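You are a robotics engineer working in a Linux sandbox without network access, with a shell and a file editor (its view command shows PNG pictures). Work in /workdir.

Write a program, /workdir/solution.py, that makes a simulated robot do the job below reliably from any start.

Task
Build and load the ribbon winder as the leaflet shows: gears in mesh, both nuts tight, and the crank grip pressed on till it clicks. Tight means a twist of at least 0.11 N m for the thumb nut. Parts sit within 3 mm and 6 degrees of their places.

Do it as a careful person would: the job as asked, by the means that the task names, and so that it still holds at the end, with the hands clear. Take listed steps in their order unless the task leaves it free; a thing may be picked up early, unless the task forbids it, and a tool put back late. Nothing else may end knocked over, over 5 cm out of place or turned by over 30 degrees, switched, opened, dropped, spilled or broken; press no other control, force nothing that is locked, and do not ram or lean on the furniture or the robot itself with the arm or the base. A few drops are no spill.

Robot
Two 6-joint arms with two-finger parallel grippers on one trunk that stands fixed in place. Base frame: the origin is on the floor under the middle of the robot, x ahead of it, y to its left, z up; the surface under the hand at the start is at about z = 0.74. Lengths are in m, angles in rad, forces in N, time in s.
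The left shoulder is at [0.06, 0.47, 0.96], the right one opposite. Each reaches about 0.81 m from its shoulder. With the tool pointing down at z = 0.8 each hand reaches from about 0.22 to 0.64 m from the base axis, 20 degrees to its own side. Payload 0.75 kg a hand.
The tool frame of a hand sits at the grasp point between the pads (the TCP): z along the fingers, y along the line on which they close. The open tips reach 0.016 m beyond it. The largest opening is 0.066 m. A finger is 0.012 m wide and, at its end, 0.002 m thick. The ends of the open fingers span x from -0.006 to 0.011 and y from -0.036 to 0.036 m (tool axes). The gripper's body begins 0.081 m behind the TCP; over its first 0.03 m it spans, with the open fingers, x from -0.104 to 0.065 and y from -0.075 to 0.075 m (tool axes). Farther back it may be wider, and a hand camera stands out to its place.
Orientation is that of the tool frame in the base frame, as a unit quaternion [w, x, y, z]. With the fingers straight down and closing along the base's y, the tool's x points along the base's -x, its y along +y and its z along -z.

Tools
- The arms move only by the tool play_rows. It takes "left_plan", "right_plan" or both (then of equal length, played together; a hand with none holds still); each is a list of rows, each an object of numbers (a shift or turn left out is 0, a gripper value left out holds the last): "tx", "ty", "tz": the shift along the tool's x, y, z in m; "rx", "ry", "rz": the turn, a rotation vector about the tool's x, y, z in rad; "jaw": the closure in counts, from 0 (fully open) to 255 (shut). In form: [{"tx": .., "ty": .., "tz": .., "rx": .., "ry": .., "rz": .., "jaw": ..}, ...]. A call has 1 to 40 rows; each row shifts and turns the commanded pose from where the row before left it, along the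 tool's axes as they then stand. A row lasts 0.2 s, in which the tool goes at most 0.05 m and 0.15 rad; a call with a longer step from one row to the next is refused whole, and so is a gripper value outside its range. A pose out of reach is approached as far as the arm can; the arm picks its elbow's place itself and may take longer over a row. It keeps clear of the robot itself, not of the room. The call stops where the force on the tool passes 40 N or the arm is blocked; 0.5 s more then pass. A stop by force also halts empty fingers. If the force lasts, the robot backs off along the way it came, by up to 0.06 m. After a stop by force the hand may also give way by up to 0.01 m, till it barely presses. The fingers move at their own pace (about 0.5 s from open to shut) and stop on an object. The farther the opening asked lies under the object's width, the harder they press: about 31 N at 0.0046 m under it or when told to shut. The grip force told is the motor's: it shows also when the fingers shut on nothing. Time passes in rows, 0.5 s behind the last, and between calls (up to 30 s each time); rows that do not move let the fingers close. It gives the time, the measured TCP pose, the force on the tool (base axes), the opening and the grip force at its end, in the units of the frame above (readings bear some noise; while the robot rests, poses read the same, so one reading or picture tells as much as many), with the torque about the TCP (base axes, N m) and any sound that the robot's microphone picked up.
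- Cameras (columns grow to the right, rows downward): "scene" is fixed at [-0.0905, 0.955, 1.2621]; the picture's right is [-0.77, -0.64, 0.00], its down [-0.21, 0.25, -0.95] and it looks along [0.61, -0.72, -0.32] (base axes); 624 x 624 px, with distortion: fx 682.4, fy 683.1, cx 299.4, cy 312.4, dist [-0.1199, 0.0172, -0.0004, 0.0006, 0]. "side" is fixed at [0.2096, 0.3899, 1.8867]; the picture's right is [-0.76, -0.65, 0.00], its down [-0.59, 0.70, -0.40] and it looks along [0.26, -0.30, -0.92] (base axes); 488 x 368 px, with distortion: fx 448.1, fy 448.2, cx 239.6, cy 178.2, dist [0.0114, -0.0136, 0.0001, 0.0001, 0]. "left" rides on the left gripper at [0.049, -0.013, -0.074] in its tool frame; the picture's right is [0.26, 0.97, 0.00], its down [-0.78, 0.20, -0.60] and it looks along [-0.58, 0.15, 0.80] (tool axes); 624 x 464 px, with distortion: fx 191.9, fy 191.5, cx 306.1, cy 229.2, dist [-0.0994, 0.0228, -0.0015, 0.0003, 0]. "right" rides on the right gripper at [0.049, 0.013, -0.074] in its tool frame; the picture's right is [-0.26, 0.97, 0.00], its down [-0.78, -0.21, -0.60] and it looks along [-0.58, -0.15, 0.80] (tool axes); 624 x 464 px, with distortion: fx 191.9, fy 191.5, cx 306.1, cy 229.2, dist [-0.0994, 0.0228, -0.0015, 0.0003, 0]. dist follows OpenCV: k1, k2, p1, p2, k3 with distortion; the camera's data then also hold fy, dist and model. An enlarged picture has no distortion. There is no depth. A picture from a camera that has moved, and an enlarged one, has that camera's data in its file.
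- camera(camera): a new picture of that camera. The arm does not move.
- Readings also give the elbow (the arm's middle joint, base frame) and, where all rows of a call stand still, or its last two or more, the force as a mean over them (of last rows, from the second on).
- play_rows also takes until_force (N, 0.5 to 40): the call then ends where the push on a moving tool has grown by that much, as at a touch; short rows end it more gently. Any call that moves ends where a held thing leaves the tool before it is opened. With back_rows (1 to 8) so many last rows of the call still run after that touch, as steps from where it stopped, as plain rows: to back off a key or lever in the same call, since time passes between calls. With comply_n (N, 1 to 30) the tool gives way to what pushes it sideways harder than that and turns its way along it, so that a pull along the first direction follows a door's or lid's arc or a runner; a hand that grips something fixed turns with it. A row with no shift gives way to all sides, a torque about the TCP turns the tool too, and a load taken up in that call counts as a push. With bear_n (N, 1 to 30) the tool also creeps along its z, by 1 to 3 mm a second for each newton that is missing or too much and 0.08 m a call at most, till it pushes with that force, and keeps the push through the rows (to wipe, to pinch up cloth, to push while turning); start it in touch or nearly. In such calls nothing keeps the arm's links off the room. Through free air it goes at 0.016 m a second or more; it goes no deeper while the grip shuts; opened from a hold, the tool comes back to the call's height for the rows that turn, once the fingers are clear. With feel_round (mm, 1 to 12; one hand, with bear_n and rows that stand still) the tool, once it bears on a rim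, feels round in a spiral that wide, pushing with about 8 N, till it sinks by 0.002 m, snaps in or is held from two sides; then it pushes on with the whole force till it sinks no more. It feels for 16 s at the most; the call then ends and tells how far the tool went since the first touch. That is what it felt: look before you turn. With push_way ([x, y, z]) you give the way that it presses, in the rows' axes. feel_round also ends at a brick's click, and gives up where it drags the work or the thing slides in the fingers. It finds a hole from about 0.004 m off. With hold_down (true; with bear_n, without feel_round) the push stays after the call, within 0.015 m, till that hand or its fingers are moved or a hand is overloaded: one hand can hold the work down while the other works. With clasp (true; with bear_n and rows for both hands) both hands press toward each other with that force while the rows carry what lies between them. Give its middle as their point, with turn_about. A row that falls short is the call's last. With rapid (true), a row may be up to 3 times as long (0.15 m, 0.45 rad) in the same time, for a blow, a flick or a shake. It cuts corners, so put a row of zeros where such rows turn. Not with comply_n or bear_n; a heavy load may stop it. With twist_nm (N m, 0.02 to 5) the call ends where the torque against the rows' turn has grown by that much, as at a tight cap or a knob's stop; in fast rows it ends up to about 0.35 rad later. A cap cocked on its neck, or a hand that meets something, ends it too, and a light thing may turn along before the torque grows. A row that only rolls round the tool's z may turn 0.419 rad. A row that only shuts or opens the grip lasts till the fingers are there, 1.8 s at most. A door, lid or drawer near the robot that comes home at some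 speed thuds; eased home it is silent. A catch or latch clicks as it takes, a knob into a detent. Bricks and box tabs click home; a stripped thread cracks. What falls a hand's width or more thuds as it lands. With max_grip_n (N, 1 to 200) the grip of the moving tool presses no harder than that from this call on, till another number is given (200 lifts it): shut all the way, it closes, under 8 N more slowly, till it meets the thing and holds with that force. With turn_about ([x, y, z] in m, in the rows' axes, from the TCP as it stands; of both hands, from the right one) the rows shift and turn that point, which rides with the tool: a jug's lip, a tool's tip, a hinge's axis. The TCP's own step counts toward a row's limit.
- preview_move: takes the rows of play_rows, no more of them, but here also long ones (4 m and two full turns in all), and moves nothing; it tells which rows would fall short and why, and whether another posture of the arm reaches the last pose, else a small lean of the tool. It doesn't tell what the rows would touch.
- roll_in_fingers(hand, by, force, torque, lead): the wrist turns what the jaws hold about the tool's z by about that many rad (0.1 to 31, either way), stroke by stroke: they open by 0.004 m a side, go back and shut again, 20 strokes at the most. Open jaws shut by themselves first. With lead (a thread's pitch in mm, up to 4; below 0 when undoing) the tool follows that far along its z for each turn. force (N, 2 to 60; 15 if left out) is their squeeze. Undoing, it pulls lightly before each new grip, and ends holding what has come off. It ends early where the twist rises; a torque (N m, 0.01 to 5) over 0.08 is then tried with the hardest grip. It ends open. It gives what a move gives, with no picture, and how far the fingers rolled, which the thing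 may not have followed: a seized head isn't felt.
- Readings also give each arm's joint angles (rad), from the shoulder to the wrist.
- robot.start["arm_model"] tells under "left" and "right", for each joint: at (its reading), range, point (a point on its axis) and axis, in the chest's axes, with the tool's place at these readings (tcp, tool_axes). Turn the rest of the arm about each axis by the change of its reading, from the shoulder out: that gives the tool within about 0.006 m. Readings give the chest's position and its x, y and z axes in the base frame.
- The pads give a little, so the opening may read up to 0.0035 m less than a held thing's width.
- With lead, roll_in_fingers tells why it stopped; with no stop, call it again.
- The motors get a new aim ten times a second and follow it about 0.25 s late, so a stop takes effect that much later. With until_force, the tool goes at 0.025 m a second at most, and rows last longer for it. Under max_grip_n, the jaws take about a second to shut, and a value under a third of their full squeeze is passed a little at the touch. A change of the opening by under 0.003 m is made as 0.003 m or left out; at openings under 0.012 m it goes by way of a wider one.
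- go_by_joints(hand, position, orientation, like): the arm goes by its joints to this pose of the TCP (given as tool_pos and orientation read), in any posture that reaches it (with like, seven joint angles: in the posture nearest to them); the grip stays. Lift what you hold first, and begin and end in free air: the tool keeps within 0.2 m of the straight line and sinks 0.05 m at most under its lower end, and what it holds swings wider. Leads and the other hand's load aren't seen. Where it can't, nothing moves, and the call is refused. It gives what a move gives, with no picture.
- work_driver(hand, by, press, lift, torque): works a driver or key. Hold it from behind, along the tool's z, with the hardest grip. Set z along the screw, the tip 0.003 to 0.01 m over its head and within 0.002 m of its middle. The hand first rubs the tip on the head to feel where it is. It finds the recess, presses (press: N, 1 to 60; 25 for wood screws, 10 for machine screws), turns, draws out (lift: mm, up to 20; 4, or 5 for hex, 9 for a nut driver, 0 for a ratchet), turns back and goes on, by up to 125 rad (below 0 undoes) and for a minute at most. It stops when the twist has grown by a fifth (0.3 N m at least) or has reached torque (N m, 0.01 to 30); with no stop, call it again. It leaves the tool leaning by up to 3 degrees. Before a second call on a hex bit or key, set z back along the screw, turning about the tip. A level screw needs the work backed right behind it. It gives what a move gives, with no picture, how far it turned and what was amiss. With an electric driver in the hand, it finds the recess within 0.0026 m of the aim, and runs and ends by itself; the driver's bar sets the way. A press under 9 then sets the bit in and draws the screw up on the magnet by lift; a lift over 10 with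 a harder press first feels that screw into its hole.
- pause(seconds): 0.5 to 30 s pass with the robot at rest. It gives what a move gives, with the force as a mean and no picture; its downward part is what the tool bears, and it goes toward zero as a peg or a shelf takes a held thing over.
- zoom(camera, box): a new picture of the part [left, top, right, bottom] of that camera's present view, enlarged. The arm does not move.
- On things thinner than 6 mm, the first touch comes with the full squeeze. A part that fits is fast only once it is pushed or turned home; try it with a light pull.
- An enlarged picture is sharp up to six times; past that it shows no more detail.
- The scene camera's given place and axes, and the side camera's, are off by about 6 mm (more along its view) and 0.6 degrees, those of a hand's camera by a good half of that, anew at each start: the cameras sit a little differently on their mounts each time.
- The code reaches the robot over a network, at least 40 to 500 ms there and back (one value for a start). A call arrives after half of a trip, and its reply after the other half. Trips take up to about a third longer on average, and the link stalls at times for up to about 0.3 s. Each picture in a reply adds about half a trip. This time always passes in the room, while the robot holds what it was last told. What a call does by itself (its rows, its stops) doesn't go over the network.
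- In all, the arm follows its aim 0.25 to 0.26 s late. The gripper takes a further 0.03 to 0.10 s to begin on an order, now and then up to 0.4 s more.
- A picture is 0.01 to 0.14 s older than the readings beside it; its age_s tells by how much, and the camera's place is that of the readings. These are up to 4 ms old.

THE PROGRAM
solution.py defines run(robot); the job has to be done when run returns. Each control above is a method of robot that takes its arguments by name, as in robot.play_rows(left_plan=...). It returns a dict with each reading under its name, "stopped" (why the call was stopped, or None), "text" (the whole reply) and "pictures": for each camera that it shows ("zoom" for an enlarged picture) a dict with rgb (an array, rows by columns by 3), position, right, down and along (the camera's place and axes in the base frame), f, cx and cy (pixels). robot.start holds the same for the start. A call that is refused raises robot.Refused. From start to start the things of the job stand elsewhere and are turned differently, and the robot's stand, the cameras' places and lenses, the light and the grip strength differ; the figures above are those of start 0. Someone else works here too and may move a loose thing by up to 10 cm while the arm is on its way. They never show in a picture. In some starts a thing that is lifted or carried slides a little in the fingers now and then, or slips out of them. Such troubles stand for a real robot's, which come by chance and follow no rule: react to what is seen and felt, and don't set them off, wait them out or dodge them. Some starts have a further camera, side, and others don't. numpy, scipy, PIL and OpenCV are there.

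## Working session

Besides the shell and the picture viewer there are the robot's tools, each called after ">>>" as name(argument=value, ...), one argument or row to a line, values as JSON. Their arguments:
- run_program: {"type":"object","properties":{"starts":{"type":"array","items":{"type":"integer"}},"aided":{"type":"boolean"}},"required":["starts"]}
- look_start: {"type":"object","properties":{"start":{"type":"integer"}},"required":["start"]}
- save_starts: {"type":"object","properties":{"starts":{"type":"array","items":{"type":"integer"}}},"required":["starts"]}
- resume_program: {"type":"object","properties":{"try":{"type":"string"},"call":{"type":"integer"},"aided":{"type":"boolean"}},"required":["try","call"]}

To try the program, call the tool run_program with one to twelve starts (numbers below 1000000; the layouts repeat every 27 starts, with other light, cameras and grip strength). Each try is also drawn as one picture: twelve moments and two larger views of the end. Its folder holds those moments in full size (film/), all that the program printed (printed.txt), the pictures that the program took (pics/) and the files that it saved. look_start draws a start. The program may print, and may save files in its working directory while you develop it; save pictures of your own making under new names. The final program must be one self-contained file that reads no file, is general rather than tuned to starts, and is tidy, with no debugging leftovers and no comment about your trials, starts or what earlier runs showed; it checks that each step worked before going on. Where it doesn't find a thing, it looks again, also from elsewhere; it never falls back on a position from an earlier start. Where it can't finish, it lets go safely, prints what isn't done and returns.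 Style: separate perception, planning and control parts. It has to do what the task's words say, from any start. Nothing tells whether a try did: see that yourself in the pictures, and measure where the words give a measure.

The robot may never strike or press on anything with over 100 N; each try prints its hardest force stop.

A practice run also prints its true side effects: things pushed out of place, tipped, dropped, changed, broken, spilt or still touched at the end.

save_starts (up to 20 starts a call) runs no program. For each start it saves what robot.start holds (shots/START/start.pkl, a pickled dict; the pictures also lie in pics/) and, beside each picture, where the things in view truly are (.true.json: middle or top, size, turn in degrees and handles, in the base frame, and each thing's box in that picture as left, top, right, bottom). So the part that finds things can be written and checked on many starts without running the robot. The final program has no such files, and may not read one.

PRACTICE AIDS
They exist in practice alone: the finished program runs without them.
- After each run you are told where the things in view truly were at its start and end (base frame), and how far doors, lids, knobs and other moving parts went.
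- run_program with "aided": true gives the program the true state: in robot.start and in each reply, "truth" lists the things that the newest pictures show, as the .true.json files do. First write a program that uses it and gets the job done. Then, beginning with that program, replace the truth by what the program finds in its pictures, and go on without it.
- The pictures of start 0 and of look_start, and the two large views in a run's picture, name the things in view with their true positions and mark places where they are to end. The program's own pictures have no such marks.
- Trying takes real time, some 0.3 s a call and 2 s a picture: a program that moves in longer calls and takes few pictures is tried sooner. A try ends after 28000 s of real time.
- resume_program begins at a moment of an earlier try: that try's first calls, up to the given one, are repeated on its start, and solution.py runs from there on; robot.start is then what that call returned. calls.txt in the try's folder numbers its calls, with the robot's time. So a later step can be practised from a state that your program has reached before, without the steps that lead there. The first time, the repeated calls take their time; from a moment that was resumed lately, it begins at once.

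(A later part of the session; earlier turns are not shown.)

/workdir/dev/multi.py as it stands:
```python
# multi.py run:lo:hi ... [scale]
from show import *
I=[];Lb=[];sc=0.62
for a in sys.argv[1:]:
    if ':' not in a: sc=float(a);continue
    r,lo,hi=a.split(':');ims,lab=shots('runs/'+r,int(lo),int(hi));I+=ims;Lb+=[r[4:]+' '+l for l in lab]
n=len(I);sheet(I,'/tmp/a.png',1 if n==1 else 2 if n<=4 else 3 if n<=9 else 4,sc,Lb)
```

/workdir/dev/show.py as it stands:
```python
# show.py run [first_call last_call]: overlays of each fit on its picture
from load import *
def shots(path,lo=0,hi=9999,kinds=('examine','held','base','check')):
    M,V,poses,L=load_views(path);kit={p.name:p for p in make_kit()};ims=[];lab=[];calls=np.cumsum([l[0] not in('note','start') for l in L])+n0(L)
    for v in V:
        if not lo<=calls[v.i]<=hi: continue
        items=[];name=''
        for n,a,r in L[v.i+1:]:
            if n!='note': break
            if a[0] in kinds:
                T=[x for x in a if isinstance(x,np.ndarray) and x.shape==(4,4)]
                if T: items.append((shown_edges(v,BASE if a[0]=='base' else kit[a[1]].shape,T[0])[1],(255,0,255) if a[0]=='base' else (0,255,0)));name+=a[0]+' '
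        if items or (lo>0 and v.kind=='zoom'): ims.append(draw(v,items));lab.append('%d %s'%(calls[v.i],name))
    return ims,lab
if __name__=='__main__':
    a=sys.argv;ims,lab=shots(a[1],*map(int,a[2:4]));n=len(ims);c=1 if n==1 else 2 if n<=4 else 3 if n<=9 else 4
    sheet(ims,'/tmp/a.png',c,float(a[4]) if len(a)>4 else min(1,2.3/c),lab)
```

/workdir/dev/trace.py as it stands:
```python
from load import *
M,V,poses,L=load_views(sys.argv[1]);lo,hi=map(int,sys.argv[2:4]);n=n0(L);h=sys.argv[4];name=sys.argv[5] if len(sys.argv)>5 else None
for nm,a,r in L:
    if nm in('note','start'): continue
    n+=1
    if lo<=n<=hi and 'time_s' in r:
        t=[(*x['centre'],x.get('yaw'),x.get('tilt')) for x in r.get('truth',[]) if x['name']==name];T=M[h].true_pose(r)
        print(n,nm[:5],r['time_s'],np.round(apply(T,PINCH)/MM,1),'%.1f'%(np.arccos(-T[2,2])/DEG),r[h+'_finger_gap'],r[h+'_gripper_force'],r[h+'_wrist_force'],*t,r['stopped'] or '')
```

```bash
cd /workdir && awk '$1>=340 && $1<=472' runs/039_start11/notes.txt | cut -c1-170
```

```text
341 held crank nut 0.77 <485.5 -256.7 776.9 y36 l0.2>
350 examine crank nut 0.71 <479.9 -260.1 754.1 y0 l0.1>
353 take crank nut (0.0 0.1 -0.1|0.2 0.6 -1.6) 0.0245 0.0405 <479.9 -260.1 774.1 y-156 l179.9>
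355 gap 0.0232
358 held crank nut 0.69 <332.7 -70.6 841.1 y36 l2.8>
359 base 0.59 <401.6 -49.7 740.9 y-168 l0.4> (0.1 0.3 0.1|-0.8 -0.6 0.6)
362 held crank nut 0.74 <332.2 -66.0 792.4 y-179 l5.4>
362 base 0.64 <402.5 -49.1 739.6 y-168 l0.2> (0.1 0.1 -0.2|1.0 0.6 -1.3)
367 offer [0.4 0.7 1.7]
369 press 3 (-0.2 -0.2 0.1|0.2 -0.3 -0.3) [0.1 0.5 8.5] 
369 entry -5.266 [0.1 0.5 8.5]
371 pull (-0.6 0.2 -0.0|-0.1 -2.3 0.4) [0.8 0.9 -9.6]
375 examine crank nut 0.67 <331.5 -67.5 780.9 y-168 l0.2> [-0.1 -4.0 -1.2]
379 offer [-1.1 -0.3 2.8]
381 stroke 2.587 0.01934 [-1.7 -1.4 -0.3] [0.9 1.9 6.3] 0.0236
384 examine crank nut 0.67 <331.2 -68.4 780.1 y-168 l0.2> [-0.3 -0.9 -0.8]
385 offer [0.1 0.2 3.2]
387 stroke 2.593 -0.01985 [1.8 2.3 0.8] [0.1 0.3 5.7] 0.0232
390 examine crank nut 0.68 <330.9 -68.9 779.2 y-168 l0.1> [-0.3 -0.4 -0.9]
390 offer [0.6 0.2 4.0]
392 stroke 2.586 0.02995 [3.1 3.6 1.8] [-0.2 0.5 5.6] 0.0236
395 examine crank nut 0.68 <330.9 -69.9 778.7 y-168 l0.2> [-0.1 -1.0 -0.5]
396 offer [-0.6 -0.3 2.1]
398 stroke 2.589 0.06965 [-1.3 -2.3 -1.2] [0.6 1.8 3.3] 0.0234
401 examine crank nut 0.69 <330.2 -70.8 778.3 y-168 l0.2> [-0.6 -0.9 -0.3]
401 offer [0.8 -0.0 3.3]
403 stroke 2.584 0.0302 [1.5 0.3 -1.4] [-0.4 0.2 4.1] 0.0234
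406 examine crank nut 0.7 <330.9 -71.7 777.6 y-168 l0.3> [0.7 -0.8 -0.7]
408 offer [0.8 -0.3 3.3]
410 stroke 2.587 0.03062 [3.2 4.4 2.5] [0.1 0.3 3.2] 0.0236
413 examine crank nut 0.76 <331.1 -72.0 776.7 y-168 l0.1> [0.2 -0.4 -0.9]
413 offer [-0.2 -0.1 3.4]
415 stroke -1.061 -0.1501 [-0.9 -0.9 -0.8] [0.5 0.6 3.4] 0.0236
418 examine crank nut 0.66 <330.4 -73.2 777.2 y-168 l0.3> [-0.6 -1.1 0.6]
422 offer [-0.9 0.4 3.3]
434 wrench 0.3497 10
437 base 0.4 <400.3 -55.5 740.2 y-168 l0.4> (-0.2 0.2 0.8|-1.1 3.2 0.6)
437 check crank nut 0.26 <330.1 -71.3 776.9 y-168 l0.8> <-0.3 0.5 -1.0 y0 l1.1>
437 trouble the crank nut does not sit in its place
441 base 0.6 <400.5 -54.9 740.9 y-166 l0.5>
444 base 0.53 <400.2 -54.4 740.1 y-165 l0.7> (-0.2 0.0 0.3|-0.2 0.5 -0.8)
444 check crank nut 0.71 <330.7 -72.4 776.8 y-165 l0.0> <-0.4 0.1 -1.2 y-0 l0.7>
449 examine crank nut 0.75 <330.6 -72.5 776.6 y-165 l0.1> [-0.1 -0.0 -0.3]
452 offer [0.2 0.1 4.2]
454 stroke -2.555 -0.1788 [3.0 3.4 1.2] [-1.9 0.2 3.0] 0.0236
457 examine crank nut 0.64 <330.4 -73.3 777.2 y-165 l0.2> [-0.2 -0.8 0.6]
460 offer [0.1 -0.1 3.0]
469 wrench 0.27 7
472 base 0.58 <399.9 -54.9 739.9 y-165 l0.7> (0.0 0.1 0.1|0.0 0.3 -0.2)
472 check crank nut 0.7 <330.5 -73.1 776.9 y-165 l0.6> <-0.4 0.1 -1.0 y-0 l0.5>
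472 done crank nut 956.1 (0.327, -0.07, 0.784, -62.0, 0) (0.403, -0.05, 0.823, 121.0, 0)
472 state crank_nut
```

```bash
cd /workdir && python dev/trace.py runs/039_start9 484 513 right 'crank grip' | cut -c1-130; python dev/trace.py runs/039_start9 484 513 right 'large gear' | cut -d'(' -f2 | cut -d')' -f1| tr '\n' '|'; python dev/multi.py 039_start9:425:427 039_start9:485:488 039_start9:587:587 0.62
```

```text
484 play_ 893.5 [354.3 -73.5 876. ] 0.9 0.0135 31.7 [-1.3, -0.3, 0.0] (0.359, -0.075, 0.868, 104.0, 1) 
487 play_ 896.6 [355.4 -66.9 822. ] 2.8 0.0135 32.3 [1.2, 3.6, 9.1] (0.36, -0.071, 0.815, 103.0, 9) 
489 play_ 900.4 [355.2 -69.5 823. ] 7.2 0.0135 32.2 [-0.5, 0.1, 5.5] (0.36, -0.073, 0.815, 103.0, 4) 
490 play_ 901.8 [355.9 -67.  822.6] 7.3 0.0135 31.6 [-1.7, -1.7, 3.7] (0.36, -0.071, 0.815, 103.0, 7) 
491 play_ 903.2 [355.9 -66.9 822.6] 7.4 0.0135 31.5 [0.6, 1.6, 3.1] (0.36, -0.071, 0.815, 104.0, 7) 
492 play_ 905.4 [356.1 -60.3 819.4] 9.0 0.0135 32.2 [-0.7, 4.6, 10.8] (0.361, -0.067, 0.813, 105.0, 17) 
493 play_ 907.7 [355.  -61.5 817.5] 8.4 0.0135 32.1 [-3.8, 0.9, 8.1] (0.36, -0.068, 0.814, 106.0, 16) 
494 play_ 909.5 [357.6 -64.  810.3] 8.1 0.0116 31.7 [5.5, 8.3, 9.5] (0.362, -0.068, 0.814, 106.0, 17) 
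495 play_ 910.9 [356.4 -65.6 810.9] 7.8 0.0116 32.2 [-1.0, 1.6, 6.1] (0.361, -0.069, 0.814, 106.0, 17) 
496 play_ 912.4 [356.3 -65.5 810.8] 7.6 0.0116 31.8 [0.9, 2.2, 7.1] (0.361, -0.069, 0.814, 106.0, 17) 
497 play_ 914.5 [357.3 -63.3 809.3] 8.3 0.0116 32.3 [-1.8, -1.8, 8.6] (0.362, -0.067, 0.813, 107.0, 21) 
498 play_ 916.8 [358.7 -60.7 807. ] 8.9 0.0112 32.0 [-0.9, 2.8, 10.4] (0.363, -0.065, 0.812, 107.0, 25) 
499 play_ 930.8 [351.6 -61.3 780. ] 3.9 0.0112 31.8 [0.8, 1.7, 3.1] (0.356, -0.065, 0.785, 104.0, 29) stopped in row 2 (right hand
500 play_ 933.8 [349.5 -67.  785.1] 6.3 0.0112 31.5 [0.0, 7.7, 3.1] (0.354, -0.071, 0.79, 105.0, 27) 
501 play_ 935.1 [351.  -64.7 780.6] 7.0 0.0112 32.0 [-4.6, 1.2, 15.7] (0.355, -0.069, 0.786, 106.0, 26) 
502 play_ 936.3 [351.1 -64.7 780.7] 7.0 0.0112 32.2 [-4.0, 4.2, 4.1] (0.355, -0.069, 0.786, 106.0, 26) 
503 play_ 942.4 [352.4 -63.5 778.4] 7.4 0.0112 32.3 [-2.3, 5.6, 23.6] (0.356, -0.068, 0.785, 104.0, 28) 
504 play_ 943.6 [352.2 -63.4 778.7] 7.3 0.0112 32.2 [-3.3, 5.1, 7.3] (0.356, -0.068, 0.785, 104.0, 28) 
505 play_ 949.6 [352.6 -62.4 775.7] 7.4 0.0109 32.1 [0.7, 9.9, 25.2] (0.357, -0.067, 0.785, 104.0, 31) 
506 play_ 950.9 [352.7 -62.3 776.1] 7.4 0.0109 32.0 [-0.9, 6.5, 6.8] (0.357, -0.067, 0.785, 104.0, 31) 
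507 play_ 956.9 [353.1 -61.5 773.8] 7.8 0.0109 32.7 [0.2, 8.4, 25.2] (0.357, -0.066, 0.785, 105.0, 34) 
508 play_ 958.1 [352.7 -61.9 774.7] 7.5 0.0109 32.3 [-2.4, 5.9, 2.1] (0.357, -0.066, 0.785, 105.0, 34) 
509 play_ 964.1 [353.1 -61.6 773.3] 7.6 0.0109 31.9 [0.9, 9.2, 26.2] (0.357, -0.066, 0.784, 106.0, 36) 
510 play_ 965.4 [353.  -61.3 773.7] 7.7 0.0109 32.2 [3.2, 11.9, 7.9] (0.357, -0.066, 0.784, 105.0, 35) 
511 play_ 967.2 [354.  -61.5 774.3] 7.8 0.0109 31.9 [3.7, 7.7, 4.5] (0.358, -0.066, 0.785, 104.0, 35) 
513 play_ 973.9 [ 450.4 -204.2  797.9] 23.0 0.0109 32.4 [4.3, 2.4, -1.6] (0.456, -0.206, 0.809, 108.0, 66) 
0.362, -0.091, 0.765, 91.0, 0|0.362, -0.091, 0.765, 91.0, 0|0.362, -0.091, 0.765, 91.0, 0|0.362, -0.091, 0.765, 91.0, 0|0.362, -0.091, 0.765, 91.0, 0|0.362, -0.091, 0.765, 91.0, 0|0.362, -0.091, 0.765, 91.0, 0|0.362, -0.091, 0.765, 91.0, 0|0.362, -0.091, 0.765, 91.0, 0|0.362, -0.091, 0.765, 91.0, 0|0.362, -0.091, 0.765, 91.0, 0|0.362, -0.091, 0.765, 91.0, 0|0.362, -0.091, 0.765, 89.0, 2|0.362, -0.091, 0.765, 98.0, 0|0.362, -0.091, 0.765, 93.0, 2|0.362, -0.091, 0.765, 93.0, 2|0.362, -0.091, 0.765, 90.0, 3|0.362, -0.091, 0.765, 90.0, 2|0.362, -0.091, 0.765, 89.0, 3|0.362, -0.091, 0.765, 88.0, 2|0.362, -0.091, 0.765, 88.0, 3|0.362, -0.091, 0.765, 89.0, 1|0.362, -0.091, 0.765, 88.0, 3|0.362, -0.091, 0.765, 88.0, 2|0.362, -0.091, 0.765, 86.0, 0|0.363, -0.091, 0.765, 95.0, 0|
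```

View /tmp/a.png

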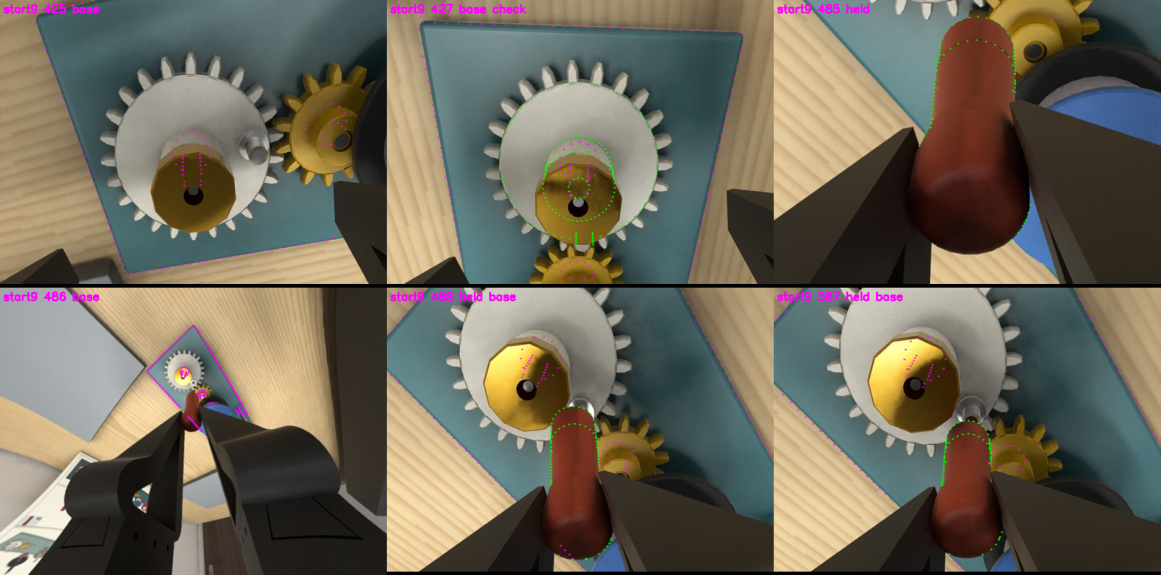

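```bash
cd /workdir && wc -l src/*.py && cat src/00_head.py src/10_arm.py src/20_shapes.py
```

```text
   118 src/00_head.py
   134 src/10_arm.py
   212 src/20_shapes.py
    95 src/25_scene.py
   155 src/30_view.py
   133 src/35_calib.py
   337 src/40_fit.py
   362 src/50_plan.py
   212 src/60_control.py
   540 src/70_job.py
  2298 total
"""Builds and loads the ribbon winder.

The file has five parts: geometry and models, perception, planning, control and the job itself.
Lengths are in metres unless a table says millimetres; poses are 4 x 4 matrices in the base frame.
"""
import functools
import itertools
from dataclasses import dataclass

import cv2
import numpy as np
from scipy import ndimage, optimize
from scipy.spatial.transform import Rotation

MM = 0.001
DEG = np.pi / 180
UP = np.array([0.0, 0.0, 1.0])
BALL = np.vstack([np.eye(3), -np.eye(3), np.array(list(itertools.product((-1, 1), repeat=3))) / np.sqrt(3)])
SIDES = {"right": -1, "left": 1}


class Trouble(Exception):
    """A step that did not work out."""


# ======================================================================================
# Geometry
# ======================================================================================

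def rot(vector):
    return cv2.Rodrigues(np.asarray(vector, float))[0]


def rotvec(matrix):
    return Rotation.from_matrix(matrix).as_rotvec()


def ry(angle):
    c, s = np.cos(angle), np.sin(angle)
    return np.array([[c, 0, s], [0, 1, 0], [-s, 0, c]])


def rz(angle):
    c, s = np.cos(angle), np.sin(angle)
    return np.array([[c, -s, 0], [s, c, 0], [0, 0, 1]])


def frame(axes=np.eye(3), origin=(0, 0, 0)):
    pose = np.eye(4)
    pose[:3, :3], pose[:3, 3] = axes, origin
    return pose


def shift(x, y, z):
    return frame(origin=(x, y, z))


def inv(pose):
    return frame(pose[:3, :3].T, -pose[:3, :3].T @ pose[:3, 3])


def apply(pose, points):
    return np.asarray(points) @ pose[:3, :3].T + pose[:3, 3]


def twisted(pose, twist):
    """The pose turned about its own origin by twist[:3] and moved by twist[3:], in base axes."""
    return frame(rot(twist[:3]) @ pose[:3, :3], pose[:3, 3] + twist[3:])


def twist_between(start, end):
    return np.r_[rotvec(end[:3, :3] @ start[:3, :3].T), end[:3, 3] - start[:3, 3]]


def raised(pose, height):
    return shift(0, 0, height) @ pose


def swivelled(pose, point, angle):
    """The pose turned about an upright line through the point."""
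    return shift(*point) @ frame(rz(angle)) @ shift(*-point) @ pose


def norm(vectors):
    return np.linalg.norm(vectors, axis=-1)


def unit(vectors):
    return vectors / (norm(vectors)[..., None] + 1e-12)


def wrap(angle):
    return (angle + np.pi) % (2 * np.pi) - np.pi


def ramp(values, low, high):
    return np.clip((values - low) / (high - low), 0, 1).astype(np.float32)


def bearing(vector):
    return np.arctan2(vector[1], vector[0])


def yaw_of(pose):
    return bearing(pose[:3, 0])


def lean_of(pose):
    return np.arccos(np.clip(pose[2, 2], -1, 1))


def turn_onto(start, end):
    """The least rotation that takes one unit vector to another."""
    axis = np.cross(start, end)
    if norm(axis) < 1e-9:
        axis = 1e-9 * np.cross(start, [0.6, 0.8, 0])
    return rot(axis / norm(axis) * np.arctan2(norm(axis), start @ end))


# ======================================================================================
# Model of an arm and its gripper
# ======================================================================================

UPPER_ARM = np.array([0.06, 0.0, 0.3])
FOREARM = 0.3
HAND = 0.1997
JOINT_AXES = (2, 1, 1, 2, 1, 2)
USED_RANGE = np.array([[-2.82, 2.82], [-1.62, 1.2], [0.38, 2.92], [-2.82, 2.82], [0.15, 2.02], [-2.82, 2.82]])
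FULL_GAP = 0.066
FULL_SQUEEZE = 200
TIP = 0.016
PINCH = np.array([0.0036, 0.0, TIP])


class ArmModel:
    """Kinematics of one arm, with the joint offsets and the camera mount found by calibration."""

    def __init__(self, side, start):
        self.side = side
        self.signs = np.array([-1, 1, 1, -1, 1, -1]) if side == "left" else np.ones(6)
        self.shoulder = np.add(start["chest position"], start["arm_model"][side]["point"][1])
        picture = start["pictures"][side]
        axes = Rotation.from_matrix(np.transpose([picture[key] for key in ("right", "down", "along")]))
        self.given_mount = inv(self.read_pose(start)) @ frame(axes.as_matrix(), picture["position"])
        self.errors = np.zeros(12)
        self.tint = np.zeros(2)

    @property
    def offsets(self):
        return self.errors[:6]

    @property
    def mount(self):
        return twisted(self.given_mount, self.errors[6:])

    def links(self, q):
        steps = (frame(rz(q[0]), self.shoulder), frame(ry(q[1])), frame(ry(q[2]), UPPER_ARM),
                 frame(rz(q[3]), FOREARM * UP), frame(ry(q[4])), frame(rz(q[5]), HAND * UP))
        return list(itertools.accumulate(steps, np.matmul))

    def forward(self, q):
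        return self.links(q)[-1]

    def screws(self, q, point):
        """The twist about the point that each joint gives, as the columns of a matrix."""
        return np.array([np.r_[link[:3, axis], np.cross(link[:3, axis], point - link[:3, 3])]
                         for link, axis in zip(self.links(q), JOINT_AXES)]).T

    def inverse(self, pose):
        """The joint angles, elbow up, that give the pose; None if it is out of reach."""
        wrist = pose[:3, 3] - HAND * pose[:3, 2] - self.shoulder
        upper, crook = norm(UPPER_ARM), np.arctan2(UPPER_ARM[0], UPPER_ARM[2])
        cosine = (wrist @ wrist - upper ** 2 - FOREARM ** 2) / (2 * upper * FOREARM)
        if abs(cosine) > 1:
            return None
        bend = np.arccos(cosine)
        waist = bearing(wrist)
        shoulder = (np.arctan2(norm(wrist[:2]), wrist[2]) - crook
                    - np.arctan2(FOREARM * np.sin(bend), upper + FOREARM * cosine))
        rest = (rz(waist) @ ry(shoulder + bend + crook)).T @ pose[:3, :3]
        return np.array([waist, shoulder, bend + crook, bearing(rest[:, 2]), lean_of(rest),
                         np.arctan2(rest[2, 1], -rest[2, 0])])

    def read_pose(self, reply):
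        w, x, y, z = reply[self.side + "_orientation"]
        return frame(Rotation.from_quat([x, y, z, w]).as_matrix(), reply[self.side + "_tool_pos"])

    def read_joints(self, reply):
        return np.array(reply[self.side + "_joint angles"])[[0, 1, 3, 4, 5, 6]] * self.signs

    def true_pose(self, reply):
        """Where the tool really is when the motors read as in the reply."""
        q = self.read_joints(reply)
        return self.forward(q + self.offsets) @ inv(self.forward(q)) @ self.read_pose(reply)


def finger_ridges(back, gap, sign):
    """The four corners of a finger's section, so far behind its tip, in the tool frame."""
    low, high = -1.28 * MM - 0.358 * back, 8.58 * MM + 0.199 * back
    inner, outer = gap / 2 - 0.07 * MM + 0.1 * back, gap / 2 + 1.82 * MM + 0.443 * back
    return np.array([[x, sign * y, TIP - back] for x, y in
                     ((low, inner), (high, inner), (high, outer), (low, outer))])


class Hull:
    """A convex body between two four-cornered sections."""

    def __init__(self, front, back):
        self.corners = np.vstack([front, back])
        faces = [front, back] + [np.array([front[i - 1], front[i], back[i]]) for i in range(4)]
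        normals = unit(np.array([np.cross(face[1] - face[0], face[2] - face[0]) for face in faces]))
        anchors = np.array([face[0] for face in faces])
        self.normals = normals * np.sign(np.sum(normals * (anchors - self.corners.mean(0)), 1))[:, None]
        self.levels = np.sum(self.normals * anchors, 1)

    @classmethod
    def box(cls, xs, ys, zs):
        ring = ((xs[0], ys[0]), (xs[1], ys[0]), (xs[1], ys[1]), (xs[0], ys[1]))
        return cls(*(np.array([[x, y, z] for x, y in ring]) for z in zs))

    def skin(self, step):
        """Points all over the body's faces."""
        def spread(start, end):
            return np.linspace(start, end, int(np.max(norm(end - start)) / step) + 2).reshape(-1, 3)
        front, back = self.corners[:4], self.corners[4:]
        faces = [(front[i - 1], front[i], back[i - 1], back[i]) for i in range(4)] + [(*front[:2], *front[:1:-1])]
        return np.vstack([spread(*np.split(spread(np.array([a, c]), np.array([b, d])).reshape(-1, 2, 3), 2, 1))
                          for a, b, c, d in faces])

    def entry(self, eye, rays, margin):
        """How far each ray goes till it meets the body; infinite if it misses."""
        rate = rays @ self.normals.T
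        with np.errstate(divide="ignore", invalid="ignore"):
            reach = (self.levels + margin - self.normals @ eye) / rate
        near, far = np.where(rate < 0, reach, 0).max(-1), np.where(rate >= 0, reach, np.inf).min(-1)
        return np.where(near < far, near, np.inf)


def finger_hulls(gap):
    hulls = []
    for sign in (1, -1):
        hulls.append(Hull(finger_ridges(0, gap, sign), finger_ridges(0.06, gap, sign)))
        knuckle = [finger_ridges(back, gap, sign) for back in (0.045, 0.097)]
        knuckle[0][1:3, 0] += 0.002
        knuckle[1][1:3, 0] += 0.006
        hulls.append(Hull(*knuckle))
    return hulls


BODY_HULLS = [Hull.box((-0.107, 0.068), (-0.078, 0.078), (-0.14, -0.078)),
              Hull.box((0.03, 0.068), (-0.032, 0.032), (-0.09, -0.068))]


# ======================================================================================
# Models of the things
# ======================================================================================

FIELD_STEP, FIELD_RIM = 0.1 * MM, 0.03


class Shape:
    """A thing made of upright cylinders, with the edges that it shows. Given in millimetres.

    solids: (radius, bottom, top, x, y); rims: (radius, height, x, y); paths: polylines.
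    """

    def __init__(self, solids=(), rims=(), paths=(), step=1.5):
        self.solids = np.array([(*solid, 0, 0)[:5] for solid in solids], float).reshape(-1, 5) * MM
        self.step = step * MM
        points, tangents = [], []
        for radius, height, x, y in ((*rim, 0, 0)[:4] for rim in rims):
            ring = circle(int(np.clip(2 * np.pi * radius / step, 14, 56)))
            points.append((ring * radius + [x, y, height]) * MM)
            tangents.append(np.cross(UP, ring))
        for path in paths:
            for start, end in itertools.pairwise(np.array(path, float) * MM):
                line, along = self.segment(start, end)
                points.append(line)
                tangents.append(along)
        self.points, self.tangents = np.vstack(points), np.vstack(tangents)

    def skin(self):
        """Points all over the solids' surface."""
        rings = []
        for radius, bottom, top, x, y in self.solids:
            section = [(radius, z) for z in np.arange(bottom, top, 2 * MM)]
            section += [(r, z) for r in np.arange(radius, 0, -1.2 * MM) for z in (bottom, top)]
            rings += [circle(int(r / MM * 5) + 3) * r + [x, y, z] for r, z in section]
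        return np.vstack(rings)

    def joined(self, shape, pose):
        """This shape with another, upright one standing in it."""
        whole = Shape.__new__(Shape)
        solids = shape.solids.copy()
        solids[:, 1:3] += pose[2, 3]
        solids[:, 3:] = solids[:, 3:] @ pose[:2, :2].T + pose[:2, 3]
        whole.step, whole.solids = self.step, np.vstack([self.solids, solids])
        whole.points = np.vstack([self.points, apply(pose, shape.points)])
        whole.tangents = np.vstack([self.tangents, shape.tangents @ pose[:3, :3].T])
        return whole

    def segment(self, start, end):
        count = max(1, round(norm(end - start) / self.step))
        shares = (np.arange(count)[:, None] + 0.5) / count
        return start + (end - start) * shares, np.tile(unit(end - start), (count, 1))

    def outline(self, eye):
        """Pieces of the curved sides' outline as seen from the eye."""
        for radius, bottom, top, x, y in self.solids:
            toward = eye[:2] - (x, y)
            if top - bottom > 4 * MM and norm(toward) > 1.5 * radius:
                for angle in bearing(toward) + np.array([1, -1]) * np.arccos(radius / norm(toward)):
                    foot = np.array([x + radius * np.cos(angle), y + radius * np.sin(angle), 0])
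                    yield self.segment(foot + (bottom + MM) * UP, foot + (top - MM) * UP)

    def edges(self, eye):
        """Points and tangents of the edges that show from the eye, all in the shape's own frame."""
        pieces = [(self.points, self.tangents), *self.outline(eye)]
        points, tangents = (np.vstack(column) for column in zip(*pieces))
        shown = ~self.hides(points, eye, -0.15 * MM)
        return points[shown], tangents[shown]

    def hides(self, points, eye, margin):
        """Which of the points a solid, grown by the margin, hides from the eye."""
        radius, bottom, top = self.solids[:, :3].T
        way = (eye - points)[:, None]
        start = points[:, None, :2] - self.solids[:, 3:]
        a = np.sum(way[..., :2] ** 2, -1) + 1e-12
        b = np.sum(way[..., :2] * start, -1)
        root = np.sqrt(np.maximum(b * b - a * (np.sum(start ** 2, -1) - (radius + margin) ** 2), 0))
        levels = np.array([bottom - margin - points[:, 2:], top + margin - points[:, 2:]]) / (way[..., 2] + 1e-12)
        enter = np.maximum(np.maximum((-b - root) / a, levels.min(0)), 0)
        leave = np.minimum(np.minimum((-b + root) / a, levels.max(0)), 1)
        return (enter < leave).any(1)


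class Lathe(Shape):
    """A smoothly turned thing, given by (radius, height) along its profile."""

    def __init__(self, profile, rims):
        super().__init__([(min(a[0], b[0]), a[1], b[1]) for a, b in itertools.pairwise(profile)], rims)
        self.profile = np.array(profile) * MM

    def outline(self, eye):
        pieces = [self.segment(start, end) for start, end in itertools.pairwise(self.profile)]
        for corner, (before, after) in zip(self.profile[1:], itertools.pairwise(unit(np.diff(self.profile, axis=0)))):
            slopes = np.linspace(before, after, int((before[0] - after[0]).clip(0) / 0.06))
            pieces.append((np.tile(corner, (len(slopes), 1)), slopes))
        (radius, height), (widening, rise) = (np.vstack(column).T for column in zip(*pieces))
        cosine = (radius + widening / rise * (eye[2] - height)) / (norm(eye[:2]) + 1e-9)
        keep = abs(cosine) < 1
        for sign in (1, -1):
            angle = bearing(eye) + sign * np.arccos(np.clip(cosine, -1, 1))
            points = np.c_[radius * np.cos(angle), radius * np.sin(angle), height]
            normals = np.c_[rise * np.cos(angle), rise * np.sin(angle), -widening]
            yield points[keep], unit(np.cross(normals, eye - points))[keep]

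    def field(self):
        """The distance from the surface, below zero inside, on a grid of heights and radii round the thing."""
        radii, heights = np.meshgrid(*(np.arange(low + FIELD_STEP / 2, 0.08, FIELD_STEP) for low in (0, -FIELD_RIM)))
        inside = radii < np.interp(heights, self.profile[:, 1], self.profile[:, 0], 0, 0)
        cells = ndimage.distance_transform_edt(~inside) - ndimage.distance_transform_edt(inside)
        return (cells - 0.5 * np.sign(cells)) * FIELD_STEP

    def passing(self, eye, rays):
        """How far each ray from the eye passes beside the thing; below zero where it goes through."""
        half = self.profile[-1, 1] / 2
        depths = (rays @ (half * UP - eye))[:, None] + np.linspace(-half, half, 90)
        points = eye + rays[:, None] * depths[..., None]
        cells = np.array([points[..., 2] + FIELD_RIM, norm(points[..., :2])]) / FIELD_STEP - 0.5
        return ndimage.map_coordinates(self.field, cells, order=1, mode="nearest").min(1)


def circle(count):
    angles = np.linspace(0, 2 * np.pi, count, endpoint=False)
    return np.c_[np.cos(angles), np.sin(angles), 0 * angles]


def rectangle(length, width, height):
    return [(x * length / 2, y * width / 2, height) for x, y in ((-1, -1), (1, -1), (1, 1), (-1, 1), (-1, -1))]


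BOARD_SIZE = (259.3, 229.3, 14)
PLATE_SIZE = (223.9, 98.9, 9.6)
BOARD = Shape(paths=[rectangle(*BOARD_SIZE)], step=10)
PLATE = Shape(paths=[rectangle(*PLATE_SIZE)], step=8)


CRANK_X, IDLER_X, SPINDLE_X, SUPPLY_X = 72.4, 24.4, -6.1, -77.0
BASE = Shape(
    solids=[(7, 9.6, 13, x) for x in (CRANK_X, IDLER_X, SPINDLE_X)]
    + [(3, 13, 37.5, CRANK_X), (2.5, 37.5, 46.5, CRANK_X), (3, 13, 30, IDLER_X), (3, 13, 76.5, SPINDLE_X),
       (2.5, 76.5, 85, SPINDLE_X), (9, 9.6, 35, SUPPLY_X), (26, 35, 38, SUPPLY_X), (4.5, 38, 69, SUPPLY_X),
       (2.5, 9.6, 69, -40.5, -38)],
    rims=[(7, 13, x) for x in (CRANK_X, IDLER_X, SPINDLE_X)] + [(26, 38, SUPPLY_X), (26, 35, SUPPLY_X)],
    paths=[rectangle(*PLATE_SIZE)], step=3.5)
PIN_X = 22.0
LARGE_GEAR = Shape(solids=[(32, 2, 6), (26.4, 0, 8), (11, 8, 23.9), (4.6, 8, 10, PIN_X), (3, 10, 22, PIN_X)],
                   rims=[(26.4, 8), (11, 8), (11, 23.9), (3.25, 24)])
HUB = Shape(solids=[(11, 8, 23.9)], rims=[(11, 23.9)])
PIN = Shape(solids=[(4.6, 8, 10), (3, 10, 22)], rims=[(4.6, 8), (4.6, 10), (3, 10), (3, 21), (2.2, 22)], step=1)
SMALL_GEAR = Shape(solids=[(19.6, 2, 6), (14.4, 0, 8), (8, 8, 17.9)], rims=[(14.4, 8), (8, 8), (8, 17.9), (3.25, 18)])
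SPINDLE = Shape(solids=[(14.5, 2, 6), (7, 0, 22), (28.5, 22, 25), (4.95, 25, 63)],
                rims=[(28.5, 22), (28.5, 25), (4.95, 25), (4.95, 62.2), (3.25, 63)])
CORE = Shape(solids=[(20.3, 0, 25)], rims=[(20.3, 0), (20.3, 25), (6.1, 25)])
FLANGE = Shape(solids=[(28.6, 0, 3), (11, 3, 12)], rims=[(28.6, 0), (28.6, 3), (11, 3), (11, 12), (5.35, 12)])
ROLL = Shape(solids=[(28.5, 0, 25)], rims=[(28.5, 0.3), (28.5, 25), (6, 25)])
NUT = Shape(solids=[(7, 0, 4), (12.15, 4, 13)], rims=[(7, 0), (12.15, 4.2), (12.15, 12.9), (2.8, 13)])
GRIP = Lathe(profile=[(6.5, 0), (6.5, 11), (6, 30), (7.5, 40), (7.5, 47.2), (7.1, 48.5), (6.3, 49.3), (5, 49.8), (3, 49.9)],
             rims=[(6.5, 0), (6.5, 10.8)])


def squashed_core(gap, across):
    """The card core as fingers with that gap, closing along a line of its own frame, press it to an oval."""
    narrow = min(1, (gap / MM + 1.5) / 40.6)
    ring = np.vstack([circle(40), circle(1)]) * (1 + 0.4 * (1 - narrow), narrow, 0) @ rz(np.pi / 2 - bearing(across))
    return Shape([(20.2 * narrow, 0, 25)], paths=[ring * r + z * UP for r, z in ((20.3, 0), (20.3, 25), (6.1, 25))], step=3)


@dataclass(eq=False)
class Part:
    """A loose part of the kit and its place on the base. Sizes in millimetres."""
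    name: str
    shape: Shape
    colour: str
    blob: tuple        # radius of its patch of colour, and the patch's height over the ground
    pinch: tuple       # width and height at which the fingers take it
    post: tuple        # the x of its post on the base, the post's top and the part's seat
    rights_from: int   # the lean, in degrees, from which it falls upright
    squeeze: float = FULL_SQUEEZE
    pose: np.ndarray = None
    mounted: bool = False

    @property
    def middle(self):
        return UP * self.shape.solids[:, 2].max() / 2

    @property
    def rise(self):
        """How far its post reaches above its seat."""
        return (self.post[1] - self.post[2]) * MM

    @property
    def centre(self):
        return apply(self.pose, self.middle)

    @property
    def radius(self):
        return norm(self.shape.skin - self.middle).max()


def make_kit():
    """The parts in the leaflet's order."""
    return [Part("large gear", LARGE_GEAR, "white", (28, 9), (22, 17), (CRANK_X, 46.5, 13), 65),
            Part("small gear", SMALL_GEAR, "yellow", (17, 9), (16, 14), (IDLER_X, 30, 13), 65),
            Part("geared spindle", SPINDLE, "black", (27, 24), (10, 32), (SPINDLE_X, 85, 13), 0),
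            Part("empty core", CORE, "white", (19, 24), (40.6, 15), (SPINDLE_X, 85, 38), 50, squeeze=2),
            Part("top flange", FLANGE, "blue", (27, 4), (22, 9), (SPINDLE_X, 85, 63), 80),
            Part("spindle nut", NUT, "yellow", (11, 9), (24.5, 5.5), (SPINDLE_X, 85, 76.5), 50),
            Part("crank nut", NUT, "yellow", (11, 9), (24.5, 5.5), (CRANK_X, 46.5, 37.5), 50),
            Part("crank grip", GRIP, "red", (12, 8), (14, 36), (CRANK_X, 35, 23), 0),
            Part("supply roll", ROLL, "red", (28, 22), (57, 15), (SUPPLY_X, 69, 38), 50, squeeze=6)]
```

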